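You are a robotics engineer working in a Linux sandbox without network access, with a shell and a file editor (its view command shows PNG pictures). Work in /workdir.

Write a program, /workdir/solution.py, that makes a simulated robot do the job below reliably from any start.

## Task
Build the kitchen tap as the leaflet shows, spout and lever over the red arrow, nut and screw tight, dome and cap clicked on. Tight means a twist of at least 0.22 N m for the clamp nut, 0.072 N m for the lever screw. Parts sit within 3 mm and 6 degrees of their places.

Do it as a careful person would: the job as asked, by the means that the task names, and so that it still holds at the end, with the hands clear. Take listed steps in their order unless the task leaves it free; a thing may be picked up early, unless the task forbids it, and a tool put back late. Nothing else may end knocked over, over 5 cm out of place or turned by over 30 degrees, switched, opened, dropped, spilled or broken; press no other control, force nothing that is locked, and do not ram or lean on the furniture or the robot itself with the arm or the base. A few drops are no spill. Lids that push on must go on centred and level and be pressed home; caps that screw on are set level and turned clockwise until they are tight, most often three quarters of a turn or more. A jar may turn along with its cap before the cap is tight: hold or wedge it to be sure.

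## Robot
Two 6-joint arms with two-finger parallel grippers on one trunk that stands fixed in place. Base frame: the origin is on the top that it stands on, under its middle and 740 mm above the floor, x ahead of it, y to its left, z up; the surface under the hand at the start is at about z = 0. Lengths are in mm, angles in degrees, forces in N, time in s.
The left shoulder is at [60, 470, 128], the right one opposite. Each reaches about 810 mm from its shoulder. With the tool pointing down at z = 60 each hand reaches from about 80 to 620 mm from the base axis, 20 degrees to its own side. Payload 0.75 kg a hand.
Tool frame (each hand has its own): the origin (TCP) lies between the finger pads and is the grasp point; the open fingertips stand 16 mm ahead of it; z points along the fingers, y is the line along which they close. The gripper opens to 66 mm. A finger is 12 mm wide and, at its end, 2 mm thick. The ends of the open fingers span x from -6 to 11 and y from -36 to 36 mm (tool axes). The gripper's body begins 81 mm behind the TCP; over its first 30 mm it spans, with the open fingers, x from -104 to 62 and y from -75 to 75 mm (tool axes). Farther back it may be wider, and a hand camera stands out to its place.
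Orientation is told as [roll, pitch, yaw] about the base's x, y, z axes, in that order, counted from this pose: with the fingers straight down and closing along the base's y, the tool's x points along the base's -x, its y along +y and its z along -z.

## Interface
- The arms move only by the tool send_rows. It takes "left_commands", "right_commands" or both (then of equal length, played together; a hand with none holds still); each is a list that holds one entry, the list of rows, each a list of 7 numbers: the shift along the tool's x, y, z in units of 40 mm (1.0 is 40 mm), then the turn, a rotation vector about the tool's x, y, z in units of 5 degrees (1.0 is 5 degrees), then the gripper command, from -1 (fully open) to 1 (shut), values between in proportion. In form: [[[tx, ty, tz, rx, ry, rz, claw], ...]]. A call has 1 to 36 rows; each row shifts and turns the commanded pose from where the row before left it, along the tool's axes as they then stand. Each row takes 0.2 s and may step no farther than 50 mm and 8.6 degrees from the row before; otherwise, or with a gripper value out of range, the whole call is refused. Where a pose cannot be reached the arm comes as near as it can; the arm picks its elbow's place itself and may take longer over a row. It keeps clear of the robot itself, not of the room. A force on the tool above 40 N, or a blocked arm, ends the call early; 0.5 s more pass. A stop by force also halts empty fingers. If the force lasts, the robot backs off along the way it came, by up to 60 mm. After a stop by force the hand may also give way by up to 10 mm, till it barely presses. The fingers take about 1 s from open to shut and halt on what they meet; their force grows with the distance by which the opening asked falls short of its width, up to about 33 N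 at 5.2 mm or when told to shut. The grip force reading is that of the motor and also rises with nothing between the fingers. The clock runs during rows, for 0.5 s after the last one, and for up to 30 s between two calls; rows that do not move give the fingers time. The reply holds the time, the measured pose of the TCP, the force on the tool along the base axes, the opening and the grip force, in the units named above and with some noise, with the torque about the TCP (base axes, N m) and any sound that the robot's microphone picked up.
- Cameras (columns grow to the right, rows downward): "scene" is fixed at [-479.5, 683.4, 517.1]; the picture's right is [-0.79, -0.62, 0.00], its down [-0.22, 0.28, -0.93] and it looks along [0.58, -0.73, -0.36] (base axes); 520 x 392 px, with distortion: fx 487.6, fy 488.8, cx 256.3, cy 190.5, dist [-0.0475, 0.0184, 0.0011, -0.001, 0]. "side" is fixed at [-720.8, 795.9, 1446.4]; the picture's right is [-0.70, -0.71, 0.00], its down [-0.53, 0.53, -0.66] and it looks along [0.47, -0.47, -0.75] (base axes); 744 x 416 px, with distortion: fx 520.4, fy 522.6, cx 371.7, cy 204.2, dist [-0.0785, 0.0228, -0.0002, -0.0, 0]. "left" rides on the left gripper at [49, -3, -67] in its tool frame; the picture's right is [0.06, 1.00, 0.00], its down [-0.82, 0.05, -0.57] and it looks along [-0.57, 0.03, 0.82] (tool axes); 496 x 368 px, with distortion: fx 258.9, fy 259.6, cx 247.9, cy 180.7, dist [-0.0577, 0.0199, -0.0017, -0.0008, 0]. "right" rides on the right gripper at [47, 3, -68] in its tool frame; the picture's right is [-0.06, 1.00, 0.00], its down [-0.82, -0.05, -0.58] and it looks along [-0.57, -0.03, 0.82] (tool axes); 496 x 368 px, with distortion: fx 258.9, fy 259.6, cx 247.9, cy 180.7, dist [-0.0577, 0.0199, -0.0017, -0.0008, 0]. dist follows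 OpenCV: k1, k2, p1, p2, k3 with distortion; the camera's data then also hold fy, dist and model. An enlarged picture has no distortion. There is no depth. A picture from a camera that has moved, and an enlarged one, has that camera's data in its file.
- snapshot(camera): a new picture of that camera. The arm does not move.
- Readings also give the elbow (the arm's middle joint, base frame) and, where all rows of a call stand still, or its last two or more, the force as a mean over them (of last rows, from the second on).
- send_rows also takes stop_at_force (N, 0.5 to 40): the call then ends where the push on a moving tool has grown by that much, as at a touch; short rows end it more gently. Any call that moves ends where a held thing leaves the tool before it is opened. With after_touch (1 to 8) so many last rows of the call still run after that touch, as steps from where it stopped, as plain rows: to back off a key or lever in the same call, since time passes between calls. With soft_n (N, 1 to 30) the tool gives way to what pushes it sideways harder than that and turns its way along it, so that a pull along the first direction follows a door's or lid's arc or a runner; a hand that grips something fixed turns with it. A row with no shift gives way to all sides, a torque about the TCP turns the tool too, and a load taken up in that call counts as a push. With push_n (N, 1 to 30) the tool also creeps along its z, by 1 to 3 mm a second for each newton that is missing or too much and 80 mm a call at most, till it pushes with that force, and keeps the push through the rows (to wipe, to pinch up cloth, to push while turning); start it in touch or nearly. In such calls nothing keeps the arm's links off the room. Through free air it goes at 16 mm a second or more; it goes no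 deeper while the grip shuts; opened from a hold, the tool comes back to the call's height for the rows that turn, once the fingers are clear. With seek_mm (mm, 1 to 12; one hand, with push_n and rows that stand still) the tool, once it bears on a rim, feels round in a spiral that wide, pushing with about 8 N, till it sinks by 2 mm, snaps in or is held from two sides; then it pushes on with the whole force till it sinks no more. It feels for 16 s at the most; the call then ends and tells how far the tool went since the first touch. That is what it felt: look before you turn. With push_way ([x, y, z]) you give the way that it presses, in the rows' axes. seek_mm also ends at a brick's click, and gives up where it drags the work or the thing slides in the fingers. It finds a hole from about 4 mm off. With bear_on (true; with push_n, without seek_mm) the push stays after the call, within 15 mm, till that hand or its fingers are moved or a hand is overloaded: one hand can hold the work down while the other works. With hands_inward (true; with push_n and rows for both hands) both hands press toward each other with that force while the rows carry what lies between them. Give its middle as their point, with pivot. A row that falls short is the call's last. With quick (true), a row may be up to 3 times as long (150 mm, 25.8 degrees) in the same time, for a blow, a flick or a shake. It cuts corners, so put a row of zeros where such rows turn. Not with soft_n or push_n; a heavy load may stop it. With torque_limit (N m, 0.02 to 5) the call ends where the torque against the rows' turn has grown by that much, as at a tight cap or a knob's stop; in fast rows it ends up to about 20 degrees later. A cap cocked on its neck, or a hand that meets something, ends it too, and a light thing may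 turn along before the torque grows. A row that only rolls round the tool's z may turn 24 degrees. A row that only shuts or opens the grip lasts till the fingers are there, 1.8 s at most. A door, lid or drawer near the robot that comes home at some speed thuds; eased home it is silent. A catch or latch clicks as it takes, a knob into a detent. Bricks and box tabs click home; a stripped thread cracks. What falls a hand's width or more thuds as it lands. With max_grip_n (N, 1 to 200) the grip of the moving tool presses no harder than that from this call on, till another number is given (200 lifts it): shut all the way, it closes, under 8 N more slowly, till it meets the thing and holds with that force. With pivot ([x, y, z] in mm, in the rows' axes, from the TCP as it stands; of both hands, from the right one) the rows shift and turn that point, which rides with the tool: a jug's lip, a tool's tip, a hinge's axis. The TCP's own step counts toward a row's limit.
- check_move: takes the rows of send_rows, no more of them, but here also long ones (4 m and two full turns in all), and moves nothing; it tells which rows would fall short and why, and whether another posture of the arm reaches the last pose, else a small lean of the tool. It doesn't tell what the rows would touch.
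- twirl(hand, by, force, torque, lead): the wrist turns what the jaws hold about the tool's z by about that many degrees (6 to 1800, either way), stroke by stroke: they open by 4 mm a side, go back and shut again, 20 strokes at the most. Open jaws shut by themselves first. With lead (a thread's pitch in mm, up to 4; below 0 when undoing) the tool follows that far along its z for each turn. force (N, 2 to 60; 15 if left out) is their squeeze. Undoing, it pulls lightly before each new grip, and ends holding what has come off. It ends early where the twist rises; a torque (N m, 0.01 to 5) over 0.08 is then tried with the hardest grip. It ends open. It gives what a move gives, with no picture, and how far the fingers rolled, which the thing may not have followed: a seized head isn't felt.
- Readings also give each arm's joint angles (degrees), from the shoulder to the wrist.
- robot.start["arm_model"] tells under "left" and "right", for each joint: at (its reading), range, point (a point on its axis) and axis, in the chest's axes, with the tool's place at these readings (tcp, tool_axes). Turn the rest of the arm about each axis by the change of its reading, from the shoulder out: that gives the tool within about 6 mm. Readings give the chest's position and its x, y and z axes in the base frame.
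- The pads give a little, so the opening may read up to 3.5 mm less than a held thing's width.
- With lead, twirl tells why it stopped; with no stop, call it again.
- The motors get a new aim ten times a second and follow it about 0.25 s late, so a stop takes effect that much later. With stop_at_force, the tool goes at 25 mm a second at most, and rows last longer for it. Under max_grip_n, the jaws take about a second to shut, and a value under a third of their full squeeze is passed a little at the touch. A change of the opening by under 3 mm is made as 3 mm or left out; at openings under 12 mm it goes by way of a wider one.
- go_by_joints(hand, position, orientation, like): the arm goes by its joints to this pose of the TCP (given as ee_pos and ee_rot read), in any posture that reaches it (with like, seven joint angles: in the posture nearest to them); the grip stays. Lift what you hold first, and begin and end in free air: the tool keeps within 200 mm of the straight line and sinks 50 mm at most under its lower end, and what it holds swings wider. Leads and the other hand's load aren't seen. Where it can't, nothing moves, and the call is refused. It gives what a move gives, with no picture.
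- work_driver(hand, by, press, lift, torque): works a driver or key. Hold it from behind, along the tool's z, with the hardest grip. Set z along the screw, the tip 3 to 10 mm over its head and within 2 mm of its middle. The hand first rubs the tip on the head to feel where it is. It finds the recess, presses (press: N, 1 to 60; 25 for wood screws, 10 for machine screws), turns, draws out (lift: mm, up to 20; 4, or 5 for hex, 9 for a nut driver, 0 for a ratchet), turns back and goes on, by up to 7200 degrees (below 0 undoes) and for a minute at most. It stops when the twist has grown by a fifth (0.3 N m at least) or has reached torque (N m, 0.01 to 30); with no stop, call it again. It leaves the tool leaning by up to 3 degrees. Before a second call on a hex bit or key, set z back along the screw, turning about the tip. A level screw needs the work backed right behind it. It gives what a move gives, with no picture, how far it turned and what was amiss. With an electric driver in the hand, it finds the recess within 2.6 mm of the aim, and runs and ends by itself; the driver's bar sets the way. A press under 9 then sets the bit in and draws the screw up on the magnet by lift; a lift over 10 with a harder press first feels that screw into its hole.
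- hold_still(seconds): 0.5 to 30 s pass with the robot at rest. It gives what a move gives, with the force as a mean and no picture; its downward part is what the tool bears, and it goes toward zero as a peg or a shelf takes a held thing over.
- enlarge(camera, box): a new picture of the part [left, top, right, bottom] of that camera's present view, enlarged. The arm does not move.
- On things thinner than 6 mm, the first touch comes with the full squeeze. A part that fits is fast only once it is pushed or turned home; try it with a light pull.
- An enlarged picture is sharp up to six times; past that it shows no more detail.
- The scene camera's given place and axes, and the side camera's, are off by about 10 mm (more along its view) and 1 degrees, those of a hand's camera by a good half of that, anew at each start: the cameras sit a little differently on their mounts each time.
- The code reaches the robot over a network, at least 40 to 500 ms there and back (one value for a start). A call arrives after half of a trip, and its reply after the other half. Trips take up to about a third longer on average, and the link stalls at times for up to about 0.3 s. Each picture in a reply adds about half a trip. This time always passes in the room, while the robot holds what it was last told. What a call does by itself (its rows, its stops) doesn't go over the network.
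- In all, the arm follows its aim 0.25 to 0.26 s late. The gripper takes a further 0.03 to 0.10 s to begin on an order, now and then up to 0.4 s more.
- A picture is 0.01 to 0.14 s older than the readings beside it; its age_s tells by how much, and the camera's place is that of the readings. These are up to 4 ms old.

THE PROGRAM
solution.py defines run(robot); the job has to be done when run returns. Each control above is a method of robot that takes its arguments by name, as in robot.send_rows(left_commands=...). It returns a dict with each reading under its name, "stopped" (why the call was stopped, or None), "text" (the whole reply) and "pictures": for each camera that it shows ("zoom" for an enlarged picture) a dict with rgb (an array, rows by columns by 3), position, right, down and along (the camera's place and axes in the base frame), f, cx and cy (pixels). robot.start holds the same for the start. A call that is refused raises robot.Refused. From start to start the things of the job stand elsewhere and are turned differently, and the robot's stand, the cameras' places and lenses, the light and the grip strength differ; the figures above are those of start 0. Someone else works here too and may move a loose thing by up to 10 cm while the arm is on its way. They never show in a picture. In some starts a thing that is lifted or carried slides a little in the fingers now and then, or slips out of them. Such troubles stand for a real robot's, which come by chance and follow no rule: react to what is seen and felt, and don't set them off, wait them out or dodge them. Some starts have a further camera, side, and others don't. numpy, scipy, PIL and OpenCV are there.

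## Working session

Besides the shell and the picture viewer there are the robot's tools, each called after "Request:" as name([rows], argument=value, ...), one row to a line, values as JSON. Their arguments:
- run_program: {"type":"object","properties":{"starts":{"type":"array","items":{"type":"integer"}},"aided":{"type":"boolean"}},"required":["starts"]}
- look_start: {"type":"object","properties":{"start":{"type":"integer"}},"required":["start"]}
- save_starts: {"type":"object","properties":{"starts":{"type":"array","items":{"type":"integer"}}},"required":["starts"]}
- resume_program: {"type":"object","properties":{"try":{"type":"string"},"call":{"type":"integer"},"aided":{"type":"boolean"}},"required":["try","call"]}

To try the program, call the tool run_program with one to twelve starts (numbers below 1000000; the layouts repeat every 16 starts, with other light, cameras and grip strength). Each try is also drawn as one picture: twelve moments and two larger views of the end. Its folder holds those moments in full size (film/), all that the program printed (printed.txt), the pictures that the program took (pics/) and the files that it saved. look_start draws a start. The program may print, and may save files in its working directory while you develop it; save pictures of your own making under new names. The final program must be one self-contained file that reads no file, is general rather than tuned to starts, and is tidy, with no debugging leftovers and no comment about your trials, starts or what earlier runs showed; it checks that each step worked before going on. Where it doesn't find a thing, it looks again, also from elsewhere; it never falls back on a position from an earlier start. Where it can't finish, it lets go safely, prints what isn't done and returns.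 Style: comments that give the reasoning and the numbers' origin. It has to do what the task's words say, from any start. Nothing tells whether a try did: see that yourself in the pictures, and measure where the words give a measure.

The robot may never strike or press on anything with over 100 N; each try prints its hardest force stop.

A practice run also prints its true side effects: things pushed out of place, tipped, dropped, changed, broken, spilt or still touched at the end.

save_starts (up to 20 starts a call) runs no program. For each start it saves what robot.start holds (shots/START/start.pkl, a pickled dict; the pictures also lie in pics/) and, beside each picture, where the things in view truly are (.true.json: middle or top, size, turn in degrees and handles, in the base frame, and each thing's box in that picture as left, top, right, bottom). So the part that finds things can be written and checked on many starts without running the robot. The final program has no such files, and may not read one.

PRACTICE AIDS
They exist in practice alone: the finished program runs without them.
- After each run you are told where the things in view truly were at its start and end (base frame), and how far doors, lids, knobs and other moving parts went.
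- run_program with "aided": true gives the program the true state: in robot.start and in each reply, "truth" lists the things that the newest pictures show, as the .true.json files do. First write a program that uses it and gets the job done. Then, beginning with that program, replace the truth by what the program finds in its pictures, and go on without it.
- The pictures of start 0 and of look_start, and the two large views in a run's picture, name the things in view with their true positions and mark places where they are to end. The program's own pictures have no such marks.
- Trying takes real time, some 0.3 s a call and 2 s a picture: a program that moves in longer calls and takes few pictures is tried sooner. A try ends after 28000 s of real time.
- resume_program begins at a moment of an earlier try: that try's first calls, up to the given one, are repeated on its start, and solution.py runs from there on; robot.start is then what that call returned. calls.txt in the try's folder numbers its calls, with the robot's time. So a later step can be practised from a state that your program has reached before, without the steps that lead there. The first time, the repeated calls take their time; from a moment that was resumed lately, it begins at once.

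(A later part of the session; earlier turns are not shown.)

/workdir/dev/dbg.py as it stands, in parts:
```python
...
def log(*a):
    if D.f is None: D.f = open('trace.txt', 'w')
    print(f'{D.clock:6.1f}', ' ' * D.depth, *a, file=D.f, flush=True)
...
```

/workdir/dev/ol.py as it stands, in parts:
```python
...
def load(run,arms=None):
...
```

```bash
cd /workdir && cat dev/dbg.py dev/aid.py dev/x2.py dev/t.sh dev/pv.py dev/dims.py dev/off.py mont.py
```

```text
# ======== development only ========
import pickle, os, time, traceback
np.set_printoptions(precision=2, suppress=True, linewidth=220)
class D:
    f = None; clock = 0; n = 0; truth = {}; depth = 0; L = []; views = []; calls = 0; cell = None; text = ''
def log(*a):
    if D.f is None: D.f = open('trace.txt', 'w')
    print(f'{D.clock:6.1f}', ' ' * D.depth, *a, file=D.f, flush=True)
def r1(v): return np.round(np.asarray(v, float), 1)
def ps(T): return f'{r1(T[:3, 3])} h{heading(T):.1f} l{lean(T):.1f}'
class Log:
    def __init__(s, robot):
        s.r = robot; s.start = robot.start; s.Refused = robot.Refused; s.add('start', {}, robot.start)
    def add(s, name, kw, r):
        q = {k: v for k, v in r.items() if k not in ('pictures', 'text')}
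        q['pictures'] = {c: {k: v for k, v in p.items() if k != 'rgb'} for c, p in r.get('pictures', {}).items()}
        D.L.append((name, kw, q)); D.clock = r.get('clock', D.clock); D.calls += 1
        for t in r.get('truth', []): D.truth[t['name']] = t
        if name not in ('start', 'enlarge', 'snapshot'):
            ex = [l for l in r['text'].split('\n') if not l.startswith(('left_', 'right_', 'chest', 'clock', 'stops so')) and 'joints allow' not in l]
            if ex: log('>>', name, ' | '.join(ex)[:420])
    def __getattr__(s, name):
        def f(**kw):
            r = getattr(s.r, name)(**kw); s.add(name, kw, r); return r
        return f
def short(a):
    if isinstance(a, Arm): return a.side
    if isinstance(a, Part): return a.name
    if isinstance(a, Fit): return f'Fit({ps(a.pose)} s{a.share:.2f} n{a.count})'
    if isinstance(a, np.ndarray): return ps(a) if a.shape == (4, 4) else str(r1(a)) if a.size < 8 else '..'
    if isinstance(a, (float, np.floating)): return f'{a:.2f}'
    if isinstance(a, (int, bool, str, np.bool_, np.integer, type(None))): return str(a)
    if isinstance(a, tuple) and len(a) < 4: return '(' + ','.join(short(x) for x in a) + ')'
    return '.'
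def trace(cls, *names, enter=True):
    for name in names:
        def make(fn, name):
            def g(self, *a, **k):
                head = f'{name}({",".join(short(x) for x in a)})'
                if enter: log(head, f'#{D.calls}'); D.depth += 1
                try: r = fn(self, *a, **k)
                except Trouble as e: log('!!', name, e); raise
                finally: D.depth -= enter
                if not enter: log(head, '->', short(r))
                elif r is not None: log(name, '->', short(r))
                return r
            return g
        if hasattr(cls, name): setattr(cls, name, make(getattr(cls, name), name))
def draw(view, outline, T, camera=None, hidden=None, text='', im=None):
    o = Overlay(view, view.camera if camera is None else camera, outline, view.fingers() if hidden is None else hidden)
    im = view.rgb[:, :, ::-1].copy() if im is None else im
    _, at, _, _ = o.lay(T); _, found, _, cl = o.match(T, 2)
    for a, f, c in zip(at, found, cl): cv2.circle(im, tuple(np.round(a * 8).astype(int)), 7, (0, 255, 0) if c > 0 and np.linalg.norm(a - f) < 1.5 else (255, 0, 255), -1, cv2.LINE_AA, 3)
    cv2.putText(im, text, (3, 360), 0, .45, (0, 0, 255))
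    return im
_picture = Arm.picture
def picture(self, *a):
    v = _picture(self, *a); v.index = len(D.views)
    D.views.append(dict(side=self.side, q=v.q, width=v.width, f=v.f, centre=v.centre, clock=D.clock, truth=dict(D.truth), part=self.part and self.part.name, held=self.held))
    return v
Arm.picture = picture
_fit_part = fit_part
def fit_part(view, part, *a, **k):
    fit = _fit_part(view, part, *a, **k)
    log(f'fit v{view.index}', part.name, short(fit)); D.views[view.index].setdefault('fits', []).append((part.name, fit.pose, fit.share, fit.count))
    return fit
_nudge = Arm.nudge
def nudge(self, move, twist=(0, 0, 0), point=TIP, *a, **k):
    before = apply(self.tool, point); r = _nudge(self, move, twist, point, *a, **k)
    log('.', r1(move), r1(twist), 'got', r1(apply(self.tool, point) - before), 'at', r1(apply(self.tool, point)), 'F', np.round(self.force), 'M', np.round(self.moment, 2), 'w', self.width)
    return r
Arm.nudge = nudge
_settle = Arm.settle
def settle(self, T, point=TIP, *a, **k):
    n = D.calls; r = _settle(self, T, point, *a, **k); m = self.miss(T, point)
    log('settle', r, D.calls - n, r1(m[0]), r1(m[1])); return r
Arm.settle = settle
trace(Calibration, 'add_stand', 'add_fingers', enter=False)
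def save():
    c = D.cell
    pickle.dump(D.L, open('log.pkl', 'wb'))
    pickle.dump(dict(views=D.views, errors={a.side: a.errors for a in c.arms}, stand=c.calibration and c.stand, clutter=c.clutter,
                     places={p.name: T for p, T in c.places.items()}), open('state.pkl', 'wb'))
_init = Cell.__init__
def init(self, robot): D.cell = self; _init(self, robot)
Cell.__init__ = init
real_run = globals().get('run')
def run(robot):
    t = time.process_time()
    try: main(Log(robot))
    except Exception: log(traceback.format_exc()); print("CRASH", traceback.format_exc()[-100:])
    finally: log('cpu', round(time.process_time() - t)); save()
NAMES = {'base ring': (BASE_RING, (0, 0, 5)), 'tap spout': (SPOUT, (83, 0, 42.5)), 'slip ring': (SLIP_RING, (0, 0, 2.7)), 'tap cartridge': (CARTRIDGE, (-1.5, 0, 33)),
         'clamp nut': (NUT, (0, 0, 7)), 'dome cover': (DOME, (0, 0, 12.3)), 'tap lever': (LEVER, (33, 0, 9)), 'lever screw': (SCREW, (0, 0, -5)), 'lever cap': (CAP, (0, 0, 5.2))}
def true_pose(t): return shift(t['centre']) @ turn(Z * (t['yaw'] + 180)) @ turn(Y * t['tilt']) @ shift(-np.array(NAMES[t['name']][1], float))
def refresh(c):
    c.robot.snapshot(camera='scene'); D.views.append(dict(side='scene', clock=D.clock))
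    for n, (p, _) in NAMES.items():
        if p not in c.fitted and n in D.truth: c.places[p] = true_pose(D.truth[n])
def tr(part):
    t = [D.truth.get(n) for n, (p, _) in NAMES.items() if p is part][0]
    return t and (t['centre'], wrap(t['yaw'] + 180), t['tilt'], t['foot_top_z'])
def aided_survey(c):
    for n, (p, _) in NAMES.items():
        if n in D.truth: c.places[p] = true_pose(D.truth[n])
    d = np.array(D.truth['cross screwdriver']['centre']) * [1, 1, 0]; t = D.truth['leaflet']; s = c.stand[:3, 3]
    leaf = grid(np.arange(-210, 211, 8), 0, np.arange(0, 266, 8)); leaf[:, 1] = -97 + leaf[:, 2] * 0.5
    c.clutter = np.vstack([apply(shift(np.array(t['centre']) * [1, 1, 0]) @ turn(Z * t['yaw']), leaf), Prism(20, 0, 212, '').skin() + d, Prism(box(-22, 22, 45), 0, 70, '').skin() + d,
        Prism(box(-22, 22, 45), 0, 25, '').skin() + d + [0, 45, 0], Prism(box(-20, 20, 20), 0, 52, '').skin() + s + [65, 350, 0], Prism(box(-14, 14, 28), 0, 10, '').skin() + s + [-60, 260, 0]])
def peek(c, point=None, r=70):
    """the fixed scene camera, enlarged on the tap"""
    p = c.robot.start['pictures']['scene']; d = (apply(c.stand, Z * 130) if point is None else point) - p['position']; z = d @ p['along']
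    u = np.array([p['cx'] + p['f'] * (d @ p['right']) / z, p['cy'] + p['f'] * (d @ p['down']) / z]); h = max(r * p['f'] / z, 33) * np.array([1.33, 1]); S = np.array(p['rgb'].shape[1::-1])
    u = np.clip(u, h, S - h); c.robot.enlarge(camera='scene', box=[int(v) for v in (*(u - h), *(u + h))]); D.views.append(dict(side='scene', clock=D.clock)); log('peek', len(D.views) - 1)
def quick_scan():
    def scan(self, arm, spots):
        for spot in spots:
            self.travel(arm, next(self.clear_viewpoints(arm, np.r_[spot, 0], (365, 400), (24, 16)))); self.overviews.append(arm.picture((0, 0), (1, 1)))
    Cell.scan = scan
trace(Handling, 'take', 'bring', 'set_down', 'let_go')
trace(Arm, 'sink')
_grip = Arm.grip
def grip(self, *a, **k): _grip(self, *a, **k); log('grip', a, 'w', self.width, 'F', r1(self.force), 'tip', r1(apply(self.tool, TIP)))
Arm.grip = grip
_ch = Handling.check_hold
def check_hold(self, arm):
    h = arm.held; r = _ch(self, arm); log('hold change', r1(to_six(inv(h) @ arm.held)), 'held', r1(to_six(arm.held @ turn(Z * -heading(DOWN @ arm.held)) @ DOWN)), 'w', arm.width, 'true', tr(arm.part)); return r
Handling.check_hold = check_hold
quick_scan(); trace(Arm, 'press')
def inspect(c, part):
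    T = c.places[part]; mid = part.corners.mean(0); at = apply(T, mid)
    arm = min(c.arms, key=lambda a: np.linalg.norm(at - a.chain.shoulder))
    c.travel(arm, next(c.clear_viewpoints(arm, at, (170,), (24, 12, 36))))
    gs = []
    for yaw in range(0, 360, 12):
        g = turn(Z * yaw) @ part.rests[0]; gs.append(shift((at - apply(g, mid)) * [1, 1, 0]) @ g)
    c.places[part] = fit_part(arm.look([at], 22), part, gs, 8, LYING, part.detail).pose
def fetch(c, part, home, rise):
    arm = c.fitter
    for k in range(6):
        try:
            refresh(c)
            if part is SCREW: inspect(c, part)
            grips = [g for g in c.grips(arm, part, c.places[part], {SPOUT: (0, 10, -10), SCREW: (-42, -50, -58)}.get(part, (0,)))[:8] if c.ways_to(arm, part, inv(g), home, (0, rise), part.period)]
            if grips: return c.take(arm, part, grips[0])
            c.bring(part)
        except Trouble as e:
            log('RETRY', e)
            for a in c.arms:
                a.part = None; a.grip(66); a.lift(60)
def result(c, part, goal):
    arm = c.fitter
    c.travel(arm, next(c.clear_viewpoints(arm, goal[:3, 3], (200 if part is not SPOUT else 280,), (-25,))))
    v = arm.look(apply(goal, part.corners), 15); f = fit_part(v, part, [goal], 12, [3, 3, 10, 1, 1, 10], part.detail); log('RESULT', part.name, ps(inv(c.stand) @ f.pose), tr(part), arm.heard)
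def main(robot):
    c = Handling(robot); c.fitted = []; c.get_bearings(); aided_survey(c); arm = c.fitter = c.arms[0]
    c.calibrate(arm, (170, 200), (-30, -12, 6, 24), 6)
    log(ps(c.stand), [a.errors for a in c.arms])
    for part in PARTS:
        log('=====', part.name, tr(part)); arm.heard = ''
        home = c.stand @ shift(Z * part.seat); top = max(part.entry, 124 if CARTRIDGE not in c.fitted else 157); rise = top + 16 - part.seat
        fetch(c, part, home, rise)
        goal = c.ways_to(arm, part, arm.held, home, (0, rise - 8), part.period)[0]
        at = lambda z: shift(Z * (z - part.seat)) @ goal @ inv(arm.held)
        c.hover(arm, at(top - 10), 24); c.check_hold(arm); pt = apply(arm.held, Z * part.corners[:, 2].min()); dz = part.corners[:, 2].min()
        arm.settle(at(top + 3), pt); peek(c); idle = arm.force[2]
        if part is SCREW:
            arm.look([apply(c.stand, Z * 168)], 22)
            for d in (0, 0.9, -0.9, 1.8, -1.8):
                off = shift(unit((home[:3, 3] - (arm.tool @ arm.mount)[:3, 3]) * [1, 1, 0]) * d)
                arm.settle(off @ at(top + 3), pt, 0.35)
                left = arm.sink(off @ at(part.seat + 5), pt, 1.2, idle + 3); peek(c, apply(c.stand, Z * 168), 30); arm.look([apply(c.stand, Z * 168)], 22); log('poke', d, left, tr(part), tr(LEVER), len(D.views) - 1)
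                if left < 6.5: break
                arm.lift(12); c.check_hold(arm); pt = apply(arm.held, Z * -14)
            c.let_go(arm, 30); peek(c, apply(c.stand, Z * 168), 30); log('released', tr(part))
            grip = shift(Z * 0.8) @ attitude(0) @ shift(-TIP * Z); z = c.places[part][2, 3]
            T = c.ways_to(arm, part, inv(grip), shift(Z * (z - part.seat)) @ home, (0, 20), 0)[0] @ grip
            c.hover(arm, T, 20); arm.settle(shift(Z * 8) @ T, TIP * Z); arm.look([apply(c.stand, Z * 168)], 22); log(len(D.views) - 1, tr(part))
            T[2, 3] = tr(part)[0][2] + 5 + 0.3 + 15.8
            arm.sink(T, TIP * Z, 2, arm.force[2] + 4); arm.grip(0); peek(c, apply(c.stand, Z * 168), 30)
            for k in range(4):
                r = robot.twirl(hand='left', by=1080, force=15, torque=0.11, lead=0.8); arm.read(r); log('twirled', ps(arm.tool), arm.width, arm.q, arm.force); peek(c, apply(c.stand, Z * 168), 30); log(tr(part), tr(LEVER))
                if r['stopped']: break
            arm.resync(); arm.lift(30)
        else:
            arm.sink(at(part.entry + 4), pt, 4, idle + 5)
            arm.sink(at(part.entry - 5), pt, 2, idle + 5)
            arm.sink(at(part.seat + 5), pt, 5, idle + (28 if part is CARTRIDGE else 7))
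            arm.sink(at(part.seat - 2), pt, 2, idle + (28 if part is CARTRIDGE else 5))
            if part in (DOME, CAP): arm.press(pt, idle + 28)
            log('pressed', r1(apply(arm.tool, pt)), arm.force, ps(arm.tool)); peek(c)
            if part is NUT:
                for k in range(5):
                    r = robot.twirl(hand='left', by=1400, force=20, torque=0.35, lead=1.5); arm.read(r); log('twirled', ps(arm.tool), arm.width, arm.q, arm.force); peek(c); log(tr(part))
                    if r['stopped']: break
                arm.resync()
            c.let_go(arm, 55)
        c.fitted.append(part); result(c, part, goal)
    for a in c.arms: c.park(a)
#!/bin/bash
# t.sh RUN t0 t1 [brief]
awk -v a=$2 -v b=$3 '$1+0>=a && $1+0<=b' runs/$1/trace.txt | { if [ -n "$4" ]; then grep -v '^ *[0-9.]* *\. \['; else cat; fi; } | sed 's/  */ /g; s/\[ /[/g; s/ \]/]/g' | cut -c1-${W:-200}
"""pv.py RUN out cols scale idx...: pictures by view index, with their fits drawn"""
from ol import *
def views(run):
    S=pickle.load(open(run+'/state.pkl','rb')); L=pickle.load(open(run+'/log.pkl','rb'))
    for c,p in L[0][2]['pictures'].items(): p['rgb']=cv2.imread(f'{run}/pics/000_{c}.png')[:,:,::-1]
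    rb=Dummy(); rb.start=L[0][2]; arms={s:Arm(rb,s) for s in('left','right')}
    for s,a in arms.items(): a.set_errors(S['errors'][s])
    files=sorted([f for f in glob.glob(run+'/pics/*.png') if not os.path.basename(f).startswith('000')],key=lambda f:int(os.path.basename(f).split('_')[0])); out=[]
    for d,f in zip(S['views'],files):
        v=View.__new__(View); v.__dict__.update(d); v.rgb=np.ascontiguousarray(cv2.imread(f)[:,:,::-1]); v.arm=arms.get(d['side']); v.size=np.array(v.rgb.shape[1::-1]); v.index=len(out); v.file=f; out.append(v)
    S['arms']=arms; S['robot']=rb
    return S,out
BYNAME={p.name:p for p in PARTS}
if __name__=='__main__':
    S,vs=views('runs/'+sys.argv[1]); ims=[]
    for i in sys.argv[5:]:
        v=vs[int(i.rstrip('r'))]; im=v.rgb[:,:,::-1].copy()
        for n,T,s,c in ([] if i.endswith('r') else getattr(v,'fits',[])[-3:]):
            if n in BYNAME: draw(v,BYNAME[n].outline,T,im=im)
        cv2.putText(im,f'{v.index} t{v.clock:.0f}',(3,14),0,.5,(0,0,255)); ims.append(im)
    mont(ims,sys.argv[2],int(sys.argv[3]),float(sys.argv[4]))
"""fit part dimensions"""
from ol import *
from scipy.optimize import least_squares
def truth_pose(t,centre):
    return pose(rot(Z*t['yaw']),t['centre'])@shift(-np.array(centre,float))
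def fitdims(make,p0,sp,items,reaches=(8,5,3,2,2),verbose=True):
    """items: list of (views, T, spread)"""
    p0=np.array(p0,float); n=len(p0)
    x0=np.r_[p0,np.zeros(6*len(items))]; x=x0.copy(); S=np.r_[np.broadcast_to(sp,n),np.concatenate([i[2] for i in items])]
    for reach in reaches:
        part=make(*x[:n]); M=[]
        for k,(vs,T,_) in enumerate(items):
            Tk=T@from_six(x[n+6*k:n+6*k+6])
            for v in vs:
                cam=getattr(v,'cam',None); cam=v.camera if cam is None else cam
                o=Overlay(v,cam,part.outline,v.fingers()); pts,found,nr,cl=o.match(Tk,reach); eye=apply(inv(Tk),cam[:3,3])
                allp=np.concatenate([p.outline(eye).points for p in part.pieces if p.edges]); idx=cKDTree(allp).query(pts)[1]
                M.append((k,v,inv(cam),eye,allp,idx,found,nr,cl))
        def res(x):
            part=make(*x[:n]); o=[]
            for k,v,C,eye,allp,idx,found,nr,cl in M:
                a=np.concatenate([p.outline(eye).points for p in part.pieces if p.edges])
                pts=a[idx] if len(a)==len(allp) else a[cKDTree(a).query(allp[idx])[1]]
                o.append(cl*((v.pixels(apply(C@items[k][1]@from_six(x[n+6*k:n+6*k+6]),pts))-found)*nr).sum(1))
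            return np.concatenate(o+[(x-x0)/S])
        r=least_squares(res,x,loss='cauchy',f_scale=.3*reach,max_nfev=8,diff_step=None); x=r.x
    part=make(*x[:n]); ims=[]; Ts=[]
    for k,(vs,T,_) in enumerate(items):
        Tk=T@from_six(x[n+6*k:n+6*k+6]); Ts.append(Tk)
        ims+=[draw(v,part.outline,Tk,getattr(v,'cam',None)) for v in vs]
    if verbose: print(part.name,x[:n],'dpose',x[n:],'med',np.median(abs(r.fun)).round(2))
    return x[:n],Ts,ims
import pickle,glob,cv2,numpy as np,sys,os
sys.path.insert(0,'/workdir/dev'); sys.path.insert(0,'/workdir')
from base0 import *
from mont import mont
np.set_printoptions(precision=2,suppress=True,linewidth=200)
class V: pass
def load(run):
    L=pickle.load(open(run+'/log.pkl','rb'))
    files=sorted([f for f in glob.glob(run+'/pics/*.png') if not os.path.basename(f).startswith('000')],key=lambda f:int(os.path.basename(f).split('_')[0]))
    out=[]; last=L[0][2]; k=0; prev=last
    for n,kw,r in L[1:]:
        if 'clock' in r: prev=last; last=r
        for c,p in r.get('pictures',{}).items():
            v=V(); v.file=files[k]; k+=1; v.rgb=cv2.imread(v.file)[:,:,::-1].copy(); v.side=kw['camera']; v.kind=c
            v.f=p['f']; v.c=np.array([p['cx'],p['cy']]); v.R=Rot.from_matrix(np.array([p['right'],p['down'],p['along']]).T).as_matrix(); v.p=np.array(p['position'])
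            v.r=last; v.prev=prev; v.truth=truth(r); v.box=kw.get('box')
            if v.side in('left','right'):
                v.q=np.array(last[v.side+'_joint angles'])[Chain.J]; v.tp=np.array(last[v.side+'_ee_pos']); v.tR=rpy(last[v.side+'_ee_rot']); v.w=last[v.side+'_width']
            out.append(v)
    return L,out
def pr(v,X,R=None,p=None):
    d=(np.atleast_2d(X)-(v.p if p is None else p))@(v.R if R is None else R); return v.c+v.f*d[:,:2]/d[:,2:]
def ray(v,u,R=None): d=(v.R if R is None else R)@np.r_[(np.array(u)-v.c)/v.f,1]; return d/np.linalg.norm(d)
def onz(v,u,z): d=ray(v,u); return v.p+d*(z-v.p[2])/d[2]
def tri(vs,us):
    A=np.zeros((3,3)); b=np.zeros(3)
    for v,u in zip(vs,us): d=ray(v,u); M=np.eye(3)-np.outer(d,d); A+=M; b+=M@v.p
    return np.linalg.solve(A,b)
import sys,cv2,numpy as np
def mont(files,out,cols=4,scale=1.0,rot=False,label=True):
    ims=[]
    for f in files:
        im=cv2.imread(f) if isinstance(f,str) else f
        if rot: im=im[::-1,::-1].copy()
        if scale!=1: im=cv2.resize(im,None,fx=scale,fy=scale,interpolation=cv2.INTER_AREA if scale<1 else cv2.INTER_CUBIC)
        if label and isinstance(f,str): cv2.putText(im,f.split('/')[-1][:-4],(3,14),0,0.45,(0,0,255),1)
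        ims.append(im)
    h=max(i.shape[0] for i in ims); w=max(i.shape[1] for i in ims)
    cols=min(cols,len(ims))
    rows=(len(ims)+cols-1)//cols
    o=np.zeros((rows*h,cols*w,3),np.uint8)
    for k,i in enumerate(ims): o[k//cols*h:k//cols*h+i.shape[0],k%cols*w:k%cols*w+i.shape[1]]=i
    cv2.imwrite(out,o)
if __name__=='__main__':
    a=sys.argv[1:]
    mont(a[3:],a[0],int(a[1]),abs(float(a[2])),float(a[2])<0)
```

```bash
cd /workdir && ls runs/015_start16 && ls runs/015_start16/*.png 2>/dev/null; ls runs | head -80; W=230 dev/t.sh 015_start16 790 850 brief; cat dev/ol.py
```

```text
calls.txt
film
film.png
log.pkl
pics
printed.txt
solution.py
state.pkl
trace.txt
runs/015_start16/film.png
002_start15
003_start15
004_start15
005_start15
006_start14
006_start15
006_start2
006_start9
007_start15
007_start20
007_start37
008_start15
009_start15
010_start16
010_start17
010_start18
010_start19
010_start20
010_start21
010_start22
010_start24
011_start16
011_start28
012_start28
013_start16
013_start28
014_start16
014_start19
014_start28
015_start16
015_start19
015_start28
 792.1 fit v114 screw Fit([226.8 64.6 153.3] h-75.1 l1.0 s0.39 n26)
 792.1 RESULT screw [5.5 4.1 153.3] h-165.0 l1.0 ([225.0, 78.0, 163.0], 15.0, 92, [157.0, 170.0]) 
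 792.1 ===== cap ([241.0, -255.0, 5.0], -35.0, 0, [0.0, 11.0])
 792.1 bring(cap) #567
 792.1 take(right,cap,[-1. 3.6 18.3] h-75.0 l180.0) #567
 800.4 fit v116 cap Fit([242.4 -254.8 0.1] h-38.3 l0.1 s0.96 n53)
 804.8 settle True 3 [0.1 -0.5 -2.1] [-0. 0.1 -0.1]
 804.8 sink([243.7 -251.3 18.9] h-110.0 l179.9,[3.7 0. 15.8],6,6.70) #573
 807.1 sink -> -0.13
 808.9 grip (0,) w 20.9 F [0.2 0.7 3.6] tip [242.9 -255.2 2.8]
 810.6 fit v117 cap Fit([239. -257.5 30.4] h-35.5 l0.9 s0.95 n35)
 810.6 hold change [-0.1 0.3 -0. -0.3 0.6 -1.] held [-0.3 0. -0. 3. 0.2 19.6] w 20.9 true ([237.0, -258.0, 37.0], -36.0, 0, [31.0, 42.0])
 810.6 set_down(right,[120. 0. 0.] h-75.0 l0.0) #578
 817.4 fit v118 cap Fit([119.8 2.5 58.4] h-74.9 l1.9 s0.89 n33)
 817.4 hold change [-0. 0. -0. 0.2 -0.1 -0.7] held [-0.4 0.1 -0. 3.2 0.1 20.3] w 20.9 true ([119.0, 2.0, 64.0], -75.0, 2, [58.0, 70.0])
 823.2 >> send_rows stopped in row 3 (right hand): the force on the tool passed its limit at 44 N (the readings are from after the stop); the commanded pose is now the measured one
 827.5 >> send_rows stopped in row 3 (right hand): the force on the tool passed its limit at 40 N (the readings are from after the stop); the commanded pose is now the measured one
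 832.8 >> send_rows stopped in row 2 (right hand): the force on the tool passed its limit at 44 N (the readings are from after the stop); the commanded pose is now the measured one
 837.1 >> send_rows stopped in row 3 (right hand): the force on the tool passed its limit at 40 N (the readings are from after the stop); the commanded pose is now the measured one
 838.5 settle False 14 [6.3 -7.1 -20.7] [-2.5 0.5 0.4]
 838.5 sink([122.7 1.6 19.3] h-150.0 l179.6,[3.2 0.1 20.3],2,12.30) #594
 840.4 sink -> 24.31
 840.4 let_go(right) #596
 843.7 grip (36,) w 35.7 F [-0.2 0.9 -0.7] tip [112.5 5.4 28.1]
 845.5 bring(cap) #600
 845.5 !! bring the cap is out of reach
 845.5 RETRY the cap is out of reach
 848.1 grip (66,) w 65.8 F [-0.2 0.2 0.3] tip [311.8 433.9 296.9]
"""offline helpers on top of lib"""
import sys,os,glob,pickle
sys.path.insert(0,'/workdir/dev'); sys.path.insert(0,'/workdir')
import lib
from lib import *
from mont import mont
np.set_printoptions(precision=2,suppress=True,linewidth=200)
class Dummy: pass
def loadlog(run):
    L=pickle.load(open(run+'/log.pkl','rb'))
    files=sorted([f for f in glob.glob(run+'/pics/*.png') if not os.path.basename(f).startswith('000')],key=lambda f:int(os.path.basename(f).split('_')[0]))
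    for c,p in L[0][2]['pictures'].items(): p['rgb']=cv2.imread(f'{run}/pics/000_{c}.png')[:,:,::-1]
    k=0
    for n,kw,r in L[1:]:
        for c,p in r.get('pictures',{}).items(): p['file']=files[k]; k+=1
    return L
def load(run,arms=None):
    L=loadlog(run); rb=Dummy(); rb.start=L[0][2]
    arms=arms or {s:Arm(rb,s) for s in('left','right')}; vs=[]
    for n,kw,r in L:
        if 'clock' in r:
            for a in arms.values(): a.read(r)
        if n=='enlarge' and kw['camera'] in arms:
            p=r['pictures']['zoom']; p['rgb']=cv2.imread(p['file'])[:,:,::-1]; v=View(arms[kw['camera']],p); v.file=p['file']; v.truth={t['name']:t for t in r.get('truth',[])}; vs.append(v)
    return L,arms,vs
def draw(view,outline,T,camera=None,hidden=None,text='',im=None):
    o=Overlay(view,view.camera if camera is None else camera,outline,view.fingers() if hidden is None else hidden)
    im=view.rgb[:,:,::-1].copy() if im is None else im
    _,at,_,_=o.lay(T); _,found,_,cl=o.match(T,1.5)
    for a,f,c in zip(at,found,cl): cv2.circle(im,tuple(np.round(a*8).astype(int)),7,(0,255,0) if c>0 and np.linalg.norm(a-f)<1 else (255,0,255),-1,cv2.LINE_AA,3)
    cv2.putText(im,text,(3,14),0,.45,(0,0,255))
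    return im
```

View /workdir/start0/pics/000_side.png

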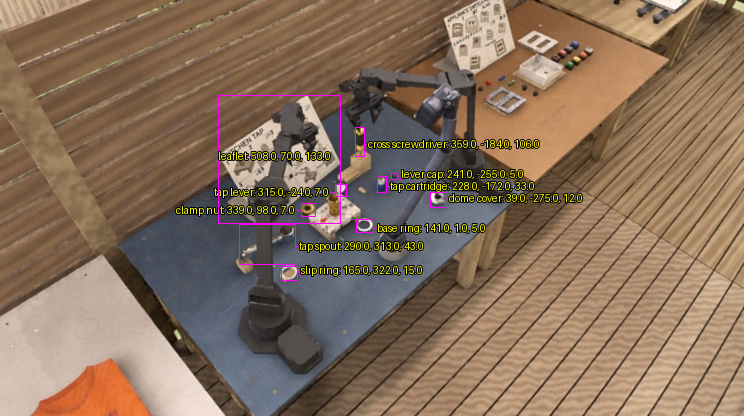

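View /workdir/start0/pics/000_scene.png

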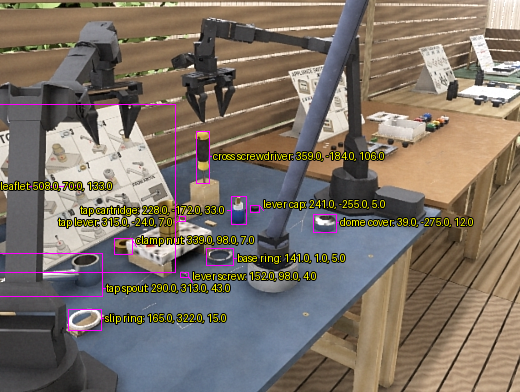

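```bash
cd /workdir && W=170 dev/t.sh 015_start16 817.5 828; cd dev && python3 - <<'E'
import pickle
L=pickle.load(open('/workdir/runs/015_start16/log.pkl','rb'))
for n,kw,r in L:
    if 815<r.get('clock',0)<825: print(r['clock'],n,r['right_joint angles'],r['right_ee_pos'],r['right_ee_rot'])
E
```

```text
 820.1 . [0.2 -2. -43.3] [-1.6 0.1 -0.] got [-3.8 3.2 -30.] at [116. 5.8 28.3] F [-7. -8. 15.] M [1.35 -2.04 -0.38] w 20.9
 821.6 . [3.2 -4.6 -19.3] [-1.7 0.5 0.3] got [-1.2 1.2 -3.3] at [114.8 7. 25.] F [-12. -12. 25.] M [2.42 -3.7 -0.72] w 20.9
 823.2 >> send_rows stopped in row 3 (right hand): the force on the tool passed its limit at 44 N (the readings are from after the stop); the commanded pose is now the me
 823.2 . [4.2 -5.6 -16.7] [-2.1 0.6 0.2] got [-0.3 0.3 -0.] at [114.4 7.3 25.] F [-2. -1. 2.] M [0.08 -0.29 -0.03] w 20.9
 824.5 . [4.5 -5.9 -16.7] [-2.2 0.6 0.2] got [-0.2 -0.8 0.1] at [114.2 6.5 25.1] F [-9. -14. 10.] M [1.7 -2.13 -0.43] w 20.9
 825.9 . [4.6 -5.2 -16.7] [-2. 0.5 0.2] got [-0.5 0.9 -0.3] at [113.7 7.5 24.8] F [-15. -21. 20.] M [2.9 -3.72 -0.81] w 20.9
 827.5 >> send_rows stopped in row 3 (right hand): the force on the tool passed its limit at 40 N (the readings are from after the stop); the commanded pose is now the me
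 827.5 . [5. -6. -16.5] [-2.1 0.4 0.4] got [-0.3 0.4 -0.2] at [113.4 7.9 24.6] F [-0. 0. 1.] M [-0.05 -0.09 0.01] w 20.9
817.4 send_rows [81.9, 25.7, 0.0, 81.9, 1.5, 71.1, 51.1] [122.2, 0.2, 81.7] [1.9, 0.3, 30.2]
820.1 send_rows [82.6, 28.1, 0.0, 84.1, 0.9, 66.3, 52.5] [118.3, 3.2, 51.7] [1.7, -0.3, 29.7]
821.6 send_rows [82.8, 28.1, 0.0, 84.7, 0.9, 65.1, 52.6] [117.1, 4.2, 48.4] [2.1, -0.7, 29.8]
823.2 send_rows [82.8, 28.1, 0.0, 84.7, 0.9, 65.0, 52.7] [116.8, 4.5, 48.4] [2.2, -0.7, 29.7]
824.5 send_rows [82.8, 28.2, 0.0, 84.6, 0.9, 65.4, 52.6] [116.6, 3.8, 48.5] [2.0, -0.5, 29.8]
```

View /workdir/runs/015_start16/film.png

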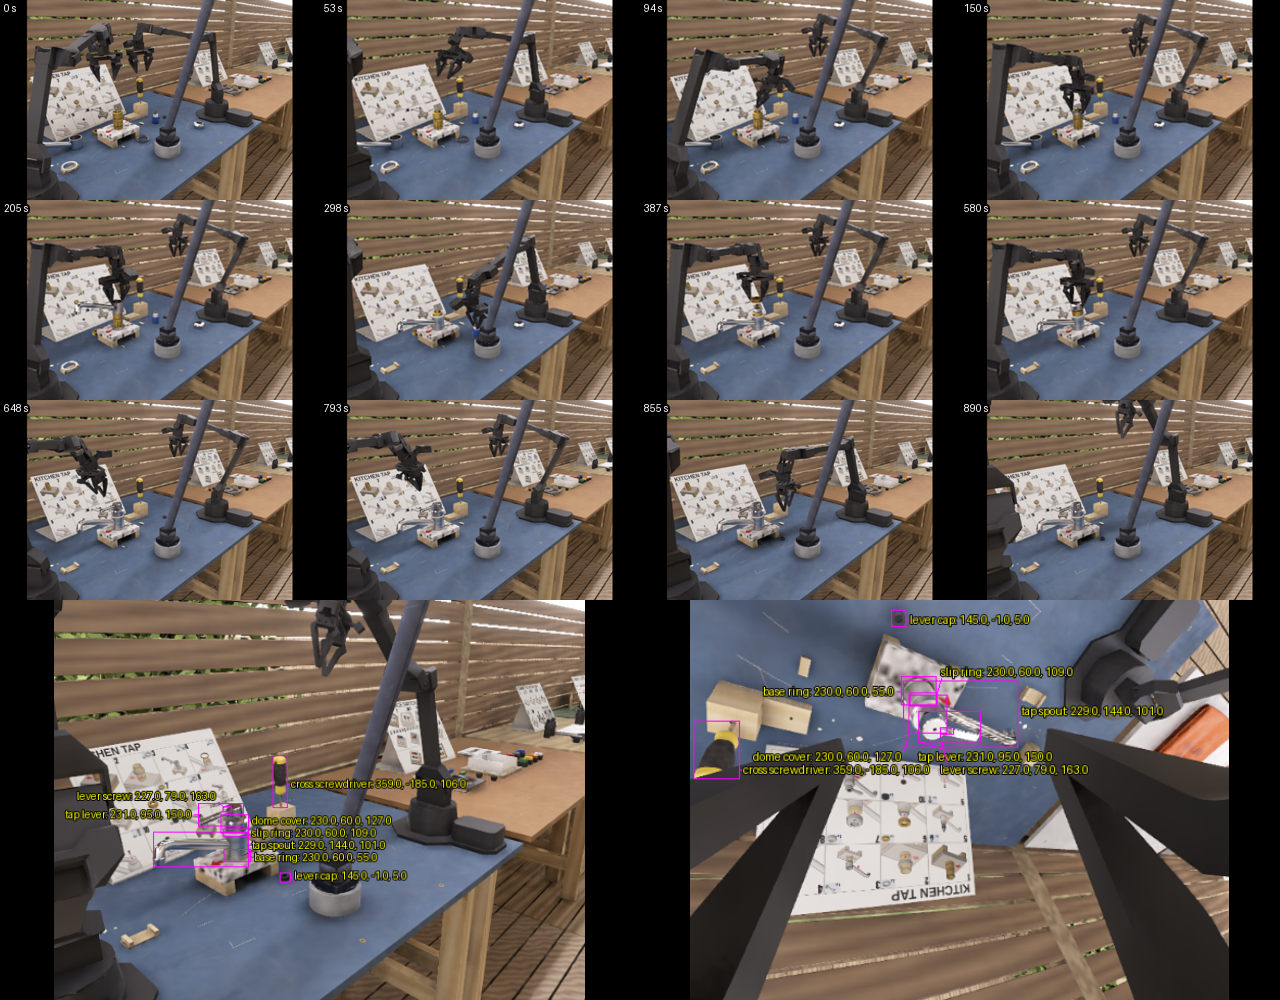

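```bash
cd /workdir && grep -n "=====" runs/015_start19/trace.txt | cut -c1-80; cat dev/jt.py; grep -n "settle False" runs/01[45]*/trace.txt | cut -c1-150
```

```text
27: 105.4  ===== base ring ([215.0, -122.0, 5.0], 106.0, 0, [0.0, 10.0])
116: 204.1  ===== spout ([373.0, 119.0, 28.0], -22.0, 14, [-39.0, 95.0])
177: 265.9  ===== slip ring ([215.0, 270.0, 15.0], 90.0, 0, [12.0, 17.0])
224: 308.7  ===== cartridge ([496.0, -186.0, 33.0], 50.0, 0, [0.0, 66.0])
306: 402.1  ===== clamp nut ([261.0, -264.0, 7.0], 131.0, 0, [0.0, 14.0])
395: 533.0  ===== dome ([159.0, -267.0, 12.0], -151.0, 0, [0.0, 25.0])
470: 633.5  ===== lever ([361.0, -100.0, 7.0], 4.0, 6, [-7.0, 22.0])
554: 737.8  ===== screw ([459.0, -76.0, 3.0], 158.0, 80, [-4.0, 11.0])
from ol import *
def joints(run,side='left'):
    L=pickle.load(open(run+'/log.pkl','rb')); rb=Dummy(); rb.start=L[0][2]; a=Arm(rb,side); C=a.chain.forward(a.q); out=[]
    for n,kw,r in L:
        if 'clock' not in r: continue
        a.read(r)
        if side+'_commands' in kw:
            for row in kw[side+'_commands'][0]: C=C@pose(rot(np.array(row[3:6])*5),np.array(row[:3])*40)
            out.append((r['clock'],a.chain.inverse(C),a.q.copy(),C,a.chain.forward(a.q),a.force,a.moment))
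            if r['stopped']: C=a.chain.forward(a.q)
    return a,out
def torque(a,q,F,M):
    ls=a.chain.links(q); p=a.chain.forward(q)[:3,3]
    return np.array([(l[:3,:3]@ax)@(M+np.cross(p-apply(l,pt),F)/1000) for l,ax,pt in zip(ls,a.chain.axes,a.chain.points)])
if __name__=='__main__':
    a,o=joints(sys.argv[1]); t0,t1=map(float,sys.argv[2:4])
    f=lambda v,n=2:' '.join(f'{x:5.{n}f}' for x in v)
    for p,c in zip(o,o[1:]):
        if t0<=c[0]<=t1:
            d=c[4][:3,3]-a.chain.shoulder; R=rot(Z*swing(Z,X,d))
            print(f'{c[0]:5.0f} lead',f(c[1]-c[2]),'| dq',f(c[2]-p[2]),'| err',f(R.T@(c[4]-c[3])[:3,3],1),'| tq',f(-torque(a,c[2],c[5],c[6])))
runs/014_start16/trace.txt:404: 652.2  settle False 14 [-0.4  0.7 -0.2] [ 0.1  0.  -0.1]
runs/015_start16/trace.txt:308: 400.8  settle False 14 [-0.7 -0.6  0.2] [-0.4 -0.1  0.1]
runs/015_start16/trace.txt:557: 726.5  settle False 14 [ 0.4 -0.2  0.4] [-0.   0.1  0.1]
runs/015_start16/trace.txt:578: 742.8  settle False 14 [-1.2 -0.2 -0.7] [-0.1 -0.1 -0.2]
runs/015_start16/trace.txt:670: 838.5    settle False 14 [  6.3  -7.1 -20.7] [-2.5  0.5  0.4]
runs/015_start19/trace.txt:147: 245.5  settle False 14 [-0.4 -0.5 10.9] [-1.3 -0.5  0. ]
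runs/015_start19/trace.txt:488: 658.0    settle False 14 [ 1.4  0.2 22.2] [ 0.6 -1.3 -0.6]
runs/015_start19/trace.txt:536: 727.5  settle False 14 [ 0.3 -1.2  4. ] [-0.9 -0.4 -0.1]
runs/015_start19/trace.txt:597: 825.5  settle False 14 [ 0.3  0.5 -1.4] [ 0.1 -0.1 -0.1]
runs/015_start28/trace.txt:56: 156.2  settle False 14 [ 0.5 -1.   3.4] [-0.5 -0.2 -0.1]
runs/015_start28/trace.txt:309: 437.1  settle False 14 [-0.4 -0.1  3.3] [-0.6 -0.2  0.1]
```

```bash
cd /workdir && W=150 dev/t.sh 015_start19 468 505 | grep -v "^.*fit v" | head -32; cd dev; python3 jt.py ../runs/015_start19 470 500 | cut -c1-110;  python3 - <<'E'
import pickle
L=pickle.load(open('/workdir/runs/015_start19/log.pkl','rb'))
for n,kw,r in L:
    if 474<r.get('clock',0)<500 and n=='send_rows': print(r['clock'],r['left_joint angles'])
E
```

```text
 468.2 hold change [-1.1 -0.7 0.1 0.5 -0.5 -0.6] held [-0.8 -1.3 0. -0.9 0.5 19.8] w 48.3 true ([279.0, 13.0, 197.0], 15.0, 2, [189.0, 205.0])
 470.3 . [0.6 -1.6 -22.8] [1.6 1.8 -0.3] got [0.5 -1.2 -22.] at [280.1 10.2 167.7] F [0. -2. 3.] M [0.14 0.05 0.] w 48.3
 471.2 . [0.1 -0.4 -3.6] [0.4 0.3 0.] got [0.1 -0.2 -4.4] at [280.2 10. 163.2] F [-1. 2. 1.] M [-0.04 -0.02 0.01] w 48.3
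 472.0 . [0. -0.4 -1.1] [0.1 0.1 -0.] got [-0. 0. -0.3] at [280.2 10.1 162.9] F [-0. -0. 1.] M [0.05 0.02 0.01] w 48.3
 472.9 . [0. -0.4 -0.9] [0.1 0.1 -0.] got [-0.6 0.4 -5.5] at [279.6 10.5 157.4] F [-6. 10. -4.] M [-0.11 -0.11 0.05] w 48.3
 473.7 . [0.4 -0.6 0.] [-0.4 -0.3 -0.] got [0.2 0. -0.5] at [279.9 10.5 156.9] F [-4. 9. -4.] M [0.04 0.09 0.04] w 48.3
 474.6 . [0.2 -0.6 0.] [-0.4 -0.3 -0.] got [0. 0. 0.] at [279.9 10.5 156.9] F [-5. 10. -3.] M [0.03 0.06 -0.02] w 48.3
 475.4 . [0.2 -0.6 0.] [-0.4 -0.3 -0.] got [0.9 -2. 0.2] at [280.7 8.5 157.1] F [-1. 3. 1.] M [0.11 0.03 0.] w 48.3
 476.5 . [-0.3 0.5 0.] [-0.2 -0.2 -0.] got [0.3 -0.7 -0.2] at [281.1 7.9 156.9] F [-1. -1. 1.] M [0.04 0.07 -0.01] w 48.3
 477.4 . [-0.4 0.9 0.] [-0.1 -0.1 -0.] got [0.9 0.3 0.1] at [281.9 8.2 157.1] F [-1. 1. -1.] M [-0.13 -0.03 -0.01] w 48.3
 478.3 . [-0.9 0.7 0.] [-0.1 0. -0.] got [-1.4 2.7 -1.4] at [280.6 10.9 155.7] F [-4. 7. -3.] M [-0.05 0.05 -0.01] w 48.3
 479.2 . [-0.2 -0.8 0.] [-0.6 -0.2 0.1] got [0.2 -0.5 0.] at [280.8 10.4 155.7] F [0. 1. 1.] M [0.14 0.12 -0.06] w 48.3
 480.0 . [-0.3 -0.5 0.] [-0.5 -0.2 0.1] got [-0.2 -0.6 -0.2] at [280.7 9.8 155.5] F [0. 1. 1.] M [0.12 0.13 -0.01] w 48.3
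 480.9 . [-0.2 -0.2 0.] [-0.4 -0.1 0.1] got [-0.3 -0.2 -0.] at [280.4 9.6 155.5] F [-1. 3. -0.] M [0.11 0.07 0.] w 48.3
 480.9 settle True 13 [-0.1 -0.2 4.5] [-0.8 -0.2 0.2]
 480.9 peek 74
 480.9 sink([279.8 9.7 147.8] h119.3 l178.5,[-0.9 0.5 19.8],4,4.60) #339
 481.9 . [0. -0. -4.] [-0.2 -0.1 0.1] got [-0.3 -1.8 -2.1] at [280. 7.9 153.4] F [1. -4. 3.] M [0.15 0. -0.02] w 48.3
 482.8 . [0. 0.6 -4.] [-0.1 -0.1 -0.1] got [-0.7 0.5 -4.8] at [279.4 8.3 148.6] F [2. -3. 3.] M [0.15 0.05 -0.03] w 48.3
 483.7 . [0.4 0.4 -4.] [-0.2 -0.1 -0.1] got [-0. 0.3 -5.6] at [279.3 8.6 142.9] F [2. -3. 3.] M [0.19 0.04 -0.02] w 48.3
 484.5 . [0.4 0.3 -4.] [-0.3 -0.2 -0.1] got [0.9 0.5 -3.5] at [280.2 9.2 139.5] F [-1. 0. 0.] M [-0.04 0.03 0.01] w 48.3
 485.4 . [0. 0. -4.] [-0.3 -0.1 0.] got [-0.1 0.2 -3.4] at [280.1 9.4 136.1] F [2. -4. 2.] M [0.14 0.09 0.03] w 48.3
 486.2 . [0. 0. -4.] [-0.3 -0.1 0.] got [-0.4 -0.9 -3.7] at [279.7 8.5 132.3] F [1. -4. 2.] M [0.16 0.04 0.01] w 48.3
 487.1 . [0.2 0.3 -4.] [-0.3 -0.2 0.] got [0.1 0.1 -4.9] at [279.8 8.6 127.4] F [2. -2. 3.] M [0.2 0.04 0.] w 48.3
 487.1 sink -> -0.55
 487.1 sink([279.8 9.7 138.8] h119.3 l178.5,[-0.9 0.5 19.8],2,4.60) #346
 487.9 . [0.1 0.3 -2.] [-0.3 -0.2 0.1] got [-0. 0.5 -3.3] at [279.7 9.2 124.1] F [2. -3. 3.] M [0.16 0.03 -0.01] w 48.3
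 488.8 . [0.2 0. -2.] [-0.3 -0.2 0.1] got [-0.2 0.1 -2.] at [279.5 9.3 122.1] F [1. -4. 3.] M [0.17 0.01 -0.01] w 48.3
 489.6 . [0.3 0. -2.] [-0.3 -0.2 0.1] got [0.7 0.1 -0.6] at [280.2 9.4 121.6] F [-2. 5. -1.] M [-0.06 0. 0.01] w 48.3
 490.5 . [0. 0. -2.] [-0.3 -0.1 -0.1] got [0.2 -0.2 -0.1] at [280.4 9.2 121.5] F [-0. -0. 3.] M [0.12 0.11 -0.02] w 48.3
 491.4 . [0. 0. -2.] [-0.3 -0.1 -0.1] got [-0. 0.3 -2.8] at [280.4 9.5 118.7] F [1. -2. 4.] M [0.1 0.05 -0.04] w 48.3
 491.4 sink -> -0.35
  470 lead -0.08  0.58  0.07  0.24 -0.38 -0.21 | dq -0.40  1.68  1.37  1.00 -1.08 -0.67 | err  -1.7   0.0   5.
  471 lead -0.09  0.62 -0.17  0.29 -0.23 -0.21 | dq -0.01  0.47  0.05  0.02 -0.02 -0.01 | err  -1.8   0.1   4.
  472 lead -0.10  0.78 -0.30  0.34 -0.19 -0.22 | dq -0.00  0.09 -0.10  0.00  0.10  0.00 | err  -2.2   0.2   5.
  473 lead -0.00  0.11 -0.04  0.05 -0.75 -0.21 | dq -0.10  0.88 -0.43  0.35  0.64 -0.02 | err  -2.7   0.1   0.
  474 lead  0.03  0.19 -0.12  0.02 -0.84 -0.21 | dq  0.02  0.01  0.07 -0.10 -0.08 -0.00 | err  -3.4   0.2   1.
  475 lead  0.07  0.20 -0.14 -0.06 -1.00 -0.20 | dq  0.00  0.00  0.00  0.00  0.00  0.00 | err  -4.0   0.3   1.
  475 lead  0.09  0.12  0.04 -0.12 -0.78 -0.20 | dq  0.02  0.08 -0.19 -0.02 -0.39 -0.00 | err  -2.6   0.3   1.
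  476 lead  0.12  0.22 -0.02 -0.17 -0.40 -0.18 | dq  0.00 -0.01  0.06 -0.01 -0.24 -0.01 | err  -1.5   0.4   1.
  477 lead  0.16  0.28 -0.10 -0.03 -0.04 -0.12 | dq -0.02 -0.06  0.08 -0.21 -0.11 -0.05 | err  -0.6   1.3   1.
  478 lead  0.21  0.08 -0.05 -0.01 -0.65  0.09 | dq -0.01  0.20 -0.06  0.03  0.87 -0.17 | err  -2.4   1.7   0.
  479 lead  0.21  0.14  0.05  0.13 -0.77  0.19 | dq  0.05  0.06 -0.11 -0.10 -0.05  0.03 | err  -2.6   2.2   1.
  480 lead  0.18  0.31 -0.18  0.22 -0.55  0.28 | dq  0.05 -0.11  0.22 -0.01 -0.31  0.03 | err  -2.6   2.3   1.
  481 lead  0.13  0.30 -0.17  0.32 -0.59  0.34 | dq  0.04  0.01 -0.02  0.00  0.01  0.04 | err  -2.7   2.2   1.
  482 lead  0.08  0.19  0.38  0.15 -0.72 -0.08 | dq  0.03  0.11  0.22  0.21 -0.55  0.44 | err  -1.5   1.2   3.
  483 lead  0.06  0.31  0.03  0.03 -0.46 -0.17 | dq  0.00 -0.10  1.11  0.10 -0.81 -0.02 | err  -1.7   0.6   2.
  484 lead  0.04  0.17 -0.06 -0.02 -0.42 -0.25 | dq -0.01  0.14  0.85  0.01 -0.68 -0.04 | err  -1.7   0.2   1.
  484 lead  0.03  0.25 -0.04  0.15 -0.45  0.01 | dq -0.02 -0.05  0.74 -0.22 -0.67 -0.38 | err  -1.7   0.7   2.
  485 lead -0.02  0.24  0.09  0.26 -0.64  0.02 | dq  0.04  0.01  0.64 -0.10 -0.54  0.01 | err  -2.0   0.7   2.
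  486 lead -0.04  0.22  0.18  0.10 -0.58  0.05 | dq  0.01  0.02  0.67  0.19 -0.80 -0.01 | err  -1.5  -0.1   2.
  487 lead -0.06  0.25 -0.05  0.09 -0.33  0.10 | dq -0.01 -0.03  0.99 -0.00 -0.96 -0.06 | err  -1.3  -0.3   2.
  488 lead -0.06  0.17 -0.17  0.07 -0.29  0.16 | dq -0.02  0.07  0.51  0.01 -0.38 -0.04 | err  -1.6  -0.3   0.
  489 lead -0.07  0.26 -0.26  0.04 -0.28  0.20 | dq  0.01 -0.05  0.47 -0.00 -0.42 -0.01 | err  -1.9  -0.6   1.
  490 lead -0.09  0.22  0.07  0.19 -0.62 -0.15 | dq  0.00  0.04  0.04 -0.18 -0.09  0.39 | err  -1.9  -0.2   2.
  490 lead -0.08  0.15  0.56  0.21 -1.05 -0.22 | dq -0.01  0.07 -0.10 -0.00  0.03 -0.01 | err  -1.7  -0.1   4.
  491 lead -0.07  0.16  0.48  0.22 -1.04 -0.26 | dq -0.01  0.04  0.46  0.00 -0.41 -0.03 | err  -1.9   0.0   4.
  492 lead -0.07  0.20  0.85  0.22 -1.43 -0.32 | dq  0.00  0.00  0.02 -0.00 -0.02 -0.00 | err  -1.9   0.0   6.
474.6 [63.1, 33.6, 0.0, 49.6, 2.9, 99.7, 2.6]
475.4 [63.1, 33.6, 0.0, 49.6, 2.9, 99.2, 2.6]
476.5 [63.1, 33.6, 0.0, 49.5, 2.8, 99.0, 2.6]
477.4 [63.1, 33.6, 0.0, 49.6, 2.6, 99.0, 2.6]
478.3 [63.1, 33.8, 0.0, 49.5, 2.6, 99.8, 2.4]
479.2 [63.2, 33.8, 0.0, 49.5, 2.6, 99.6, 2.4]
480.0 [63.2, 33.8, 0.0, 49.5, 2.6, 99.5, 2.5]
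480.9 [63.2, 33.8, 0.0, 49.5, 2.6, 99.5, 2.5]
481.9 [63.2, 33.8, 0.0, 49.9, 2.8, 98.8, 2.9]
482.8 [63.2, 33.8, 0.0, 50.8, 2.8, 98.2, 2.9]
483.7 [63.3, 33.8, 0.0, 51.9, 2.8, 97.3, 2.9]
484.5 [63.3, 33.8, 0.0, 52.5, 2.6, 96.7, 2.6]
485.4 [63.3, 33.8, 0.0, 53.2, 2.6, 96.2, 2.5]
486.2 [63.3, 33.8, 0.0, 53.9, 2.8, 95.3, 2.5]
487.1 [63.3, 33.8, 0.0, 54.7, 2.8, 94.5, 2.4]
487.9 [63.3, 33.8, 0.0, 55.4, 2.8, 94.0, 2.4]
488.8 [63.3, 33.8, 0.0, 55.8, 2.8, 93.6, 2.4]
489.6 [63.2, 33.8, 0.0, 55.9, 2.6, 93.5, 2.8]
490.5 [63.2, 33.8, 0.0, 55.9, 2.6, 93.4, 2.8]
491.4 [63.3, 33.9, 0.0, 56.4, 2.6, 93.0, 2.8]
492.2 [63.3, 33.9, 0.0, 56.4, 2.6, 93.0, 2.8]
```

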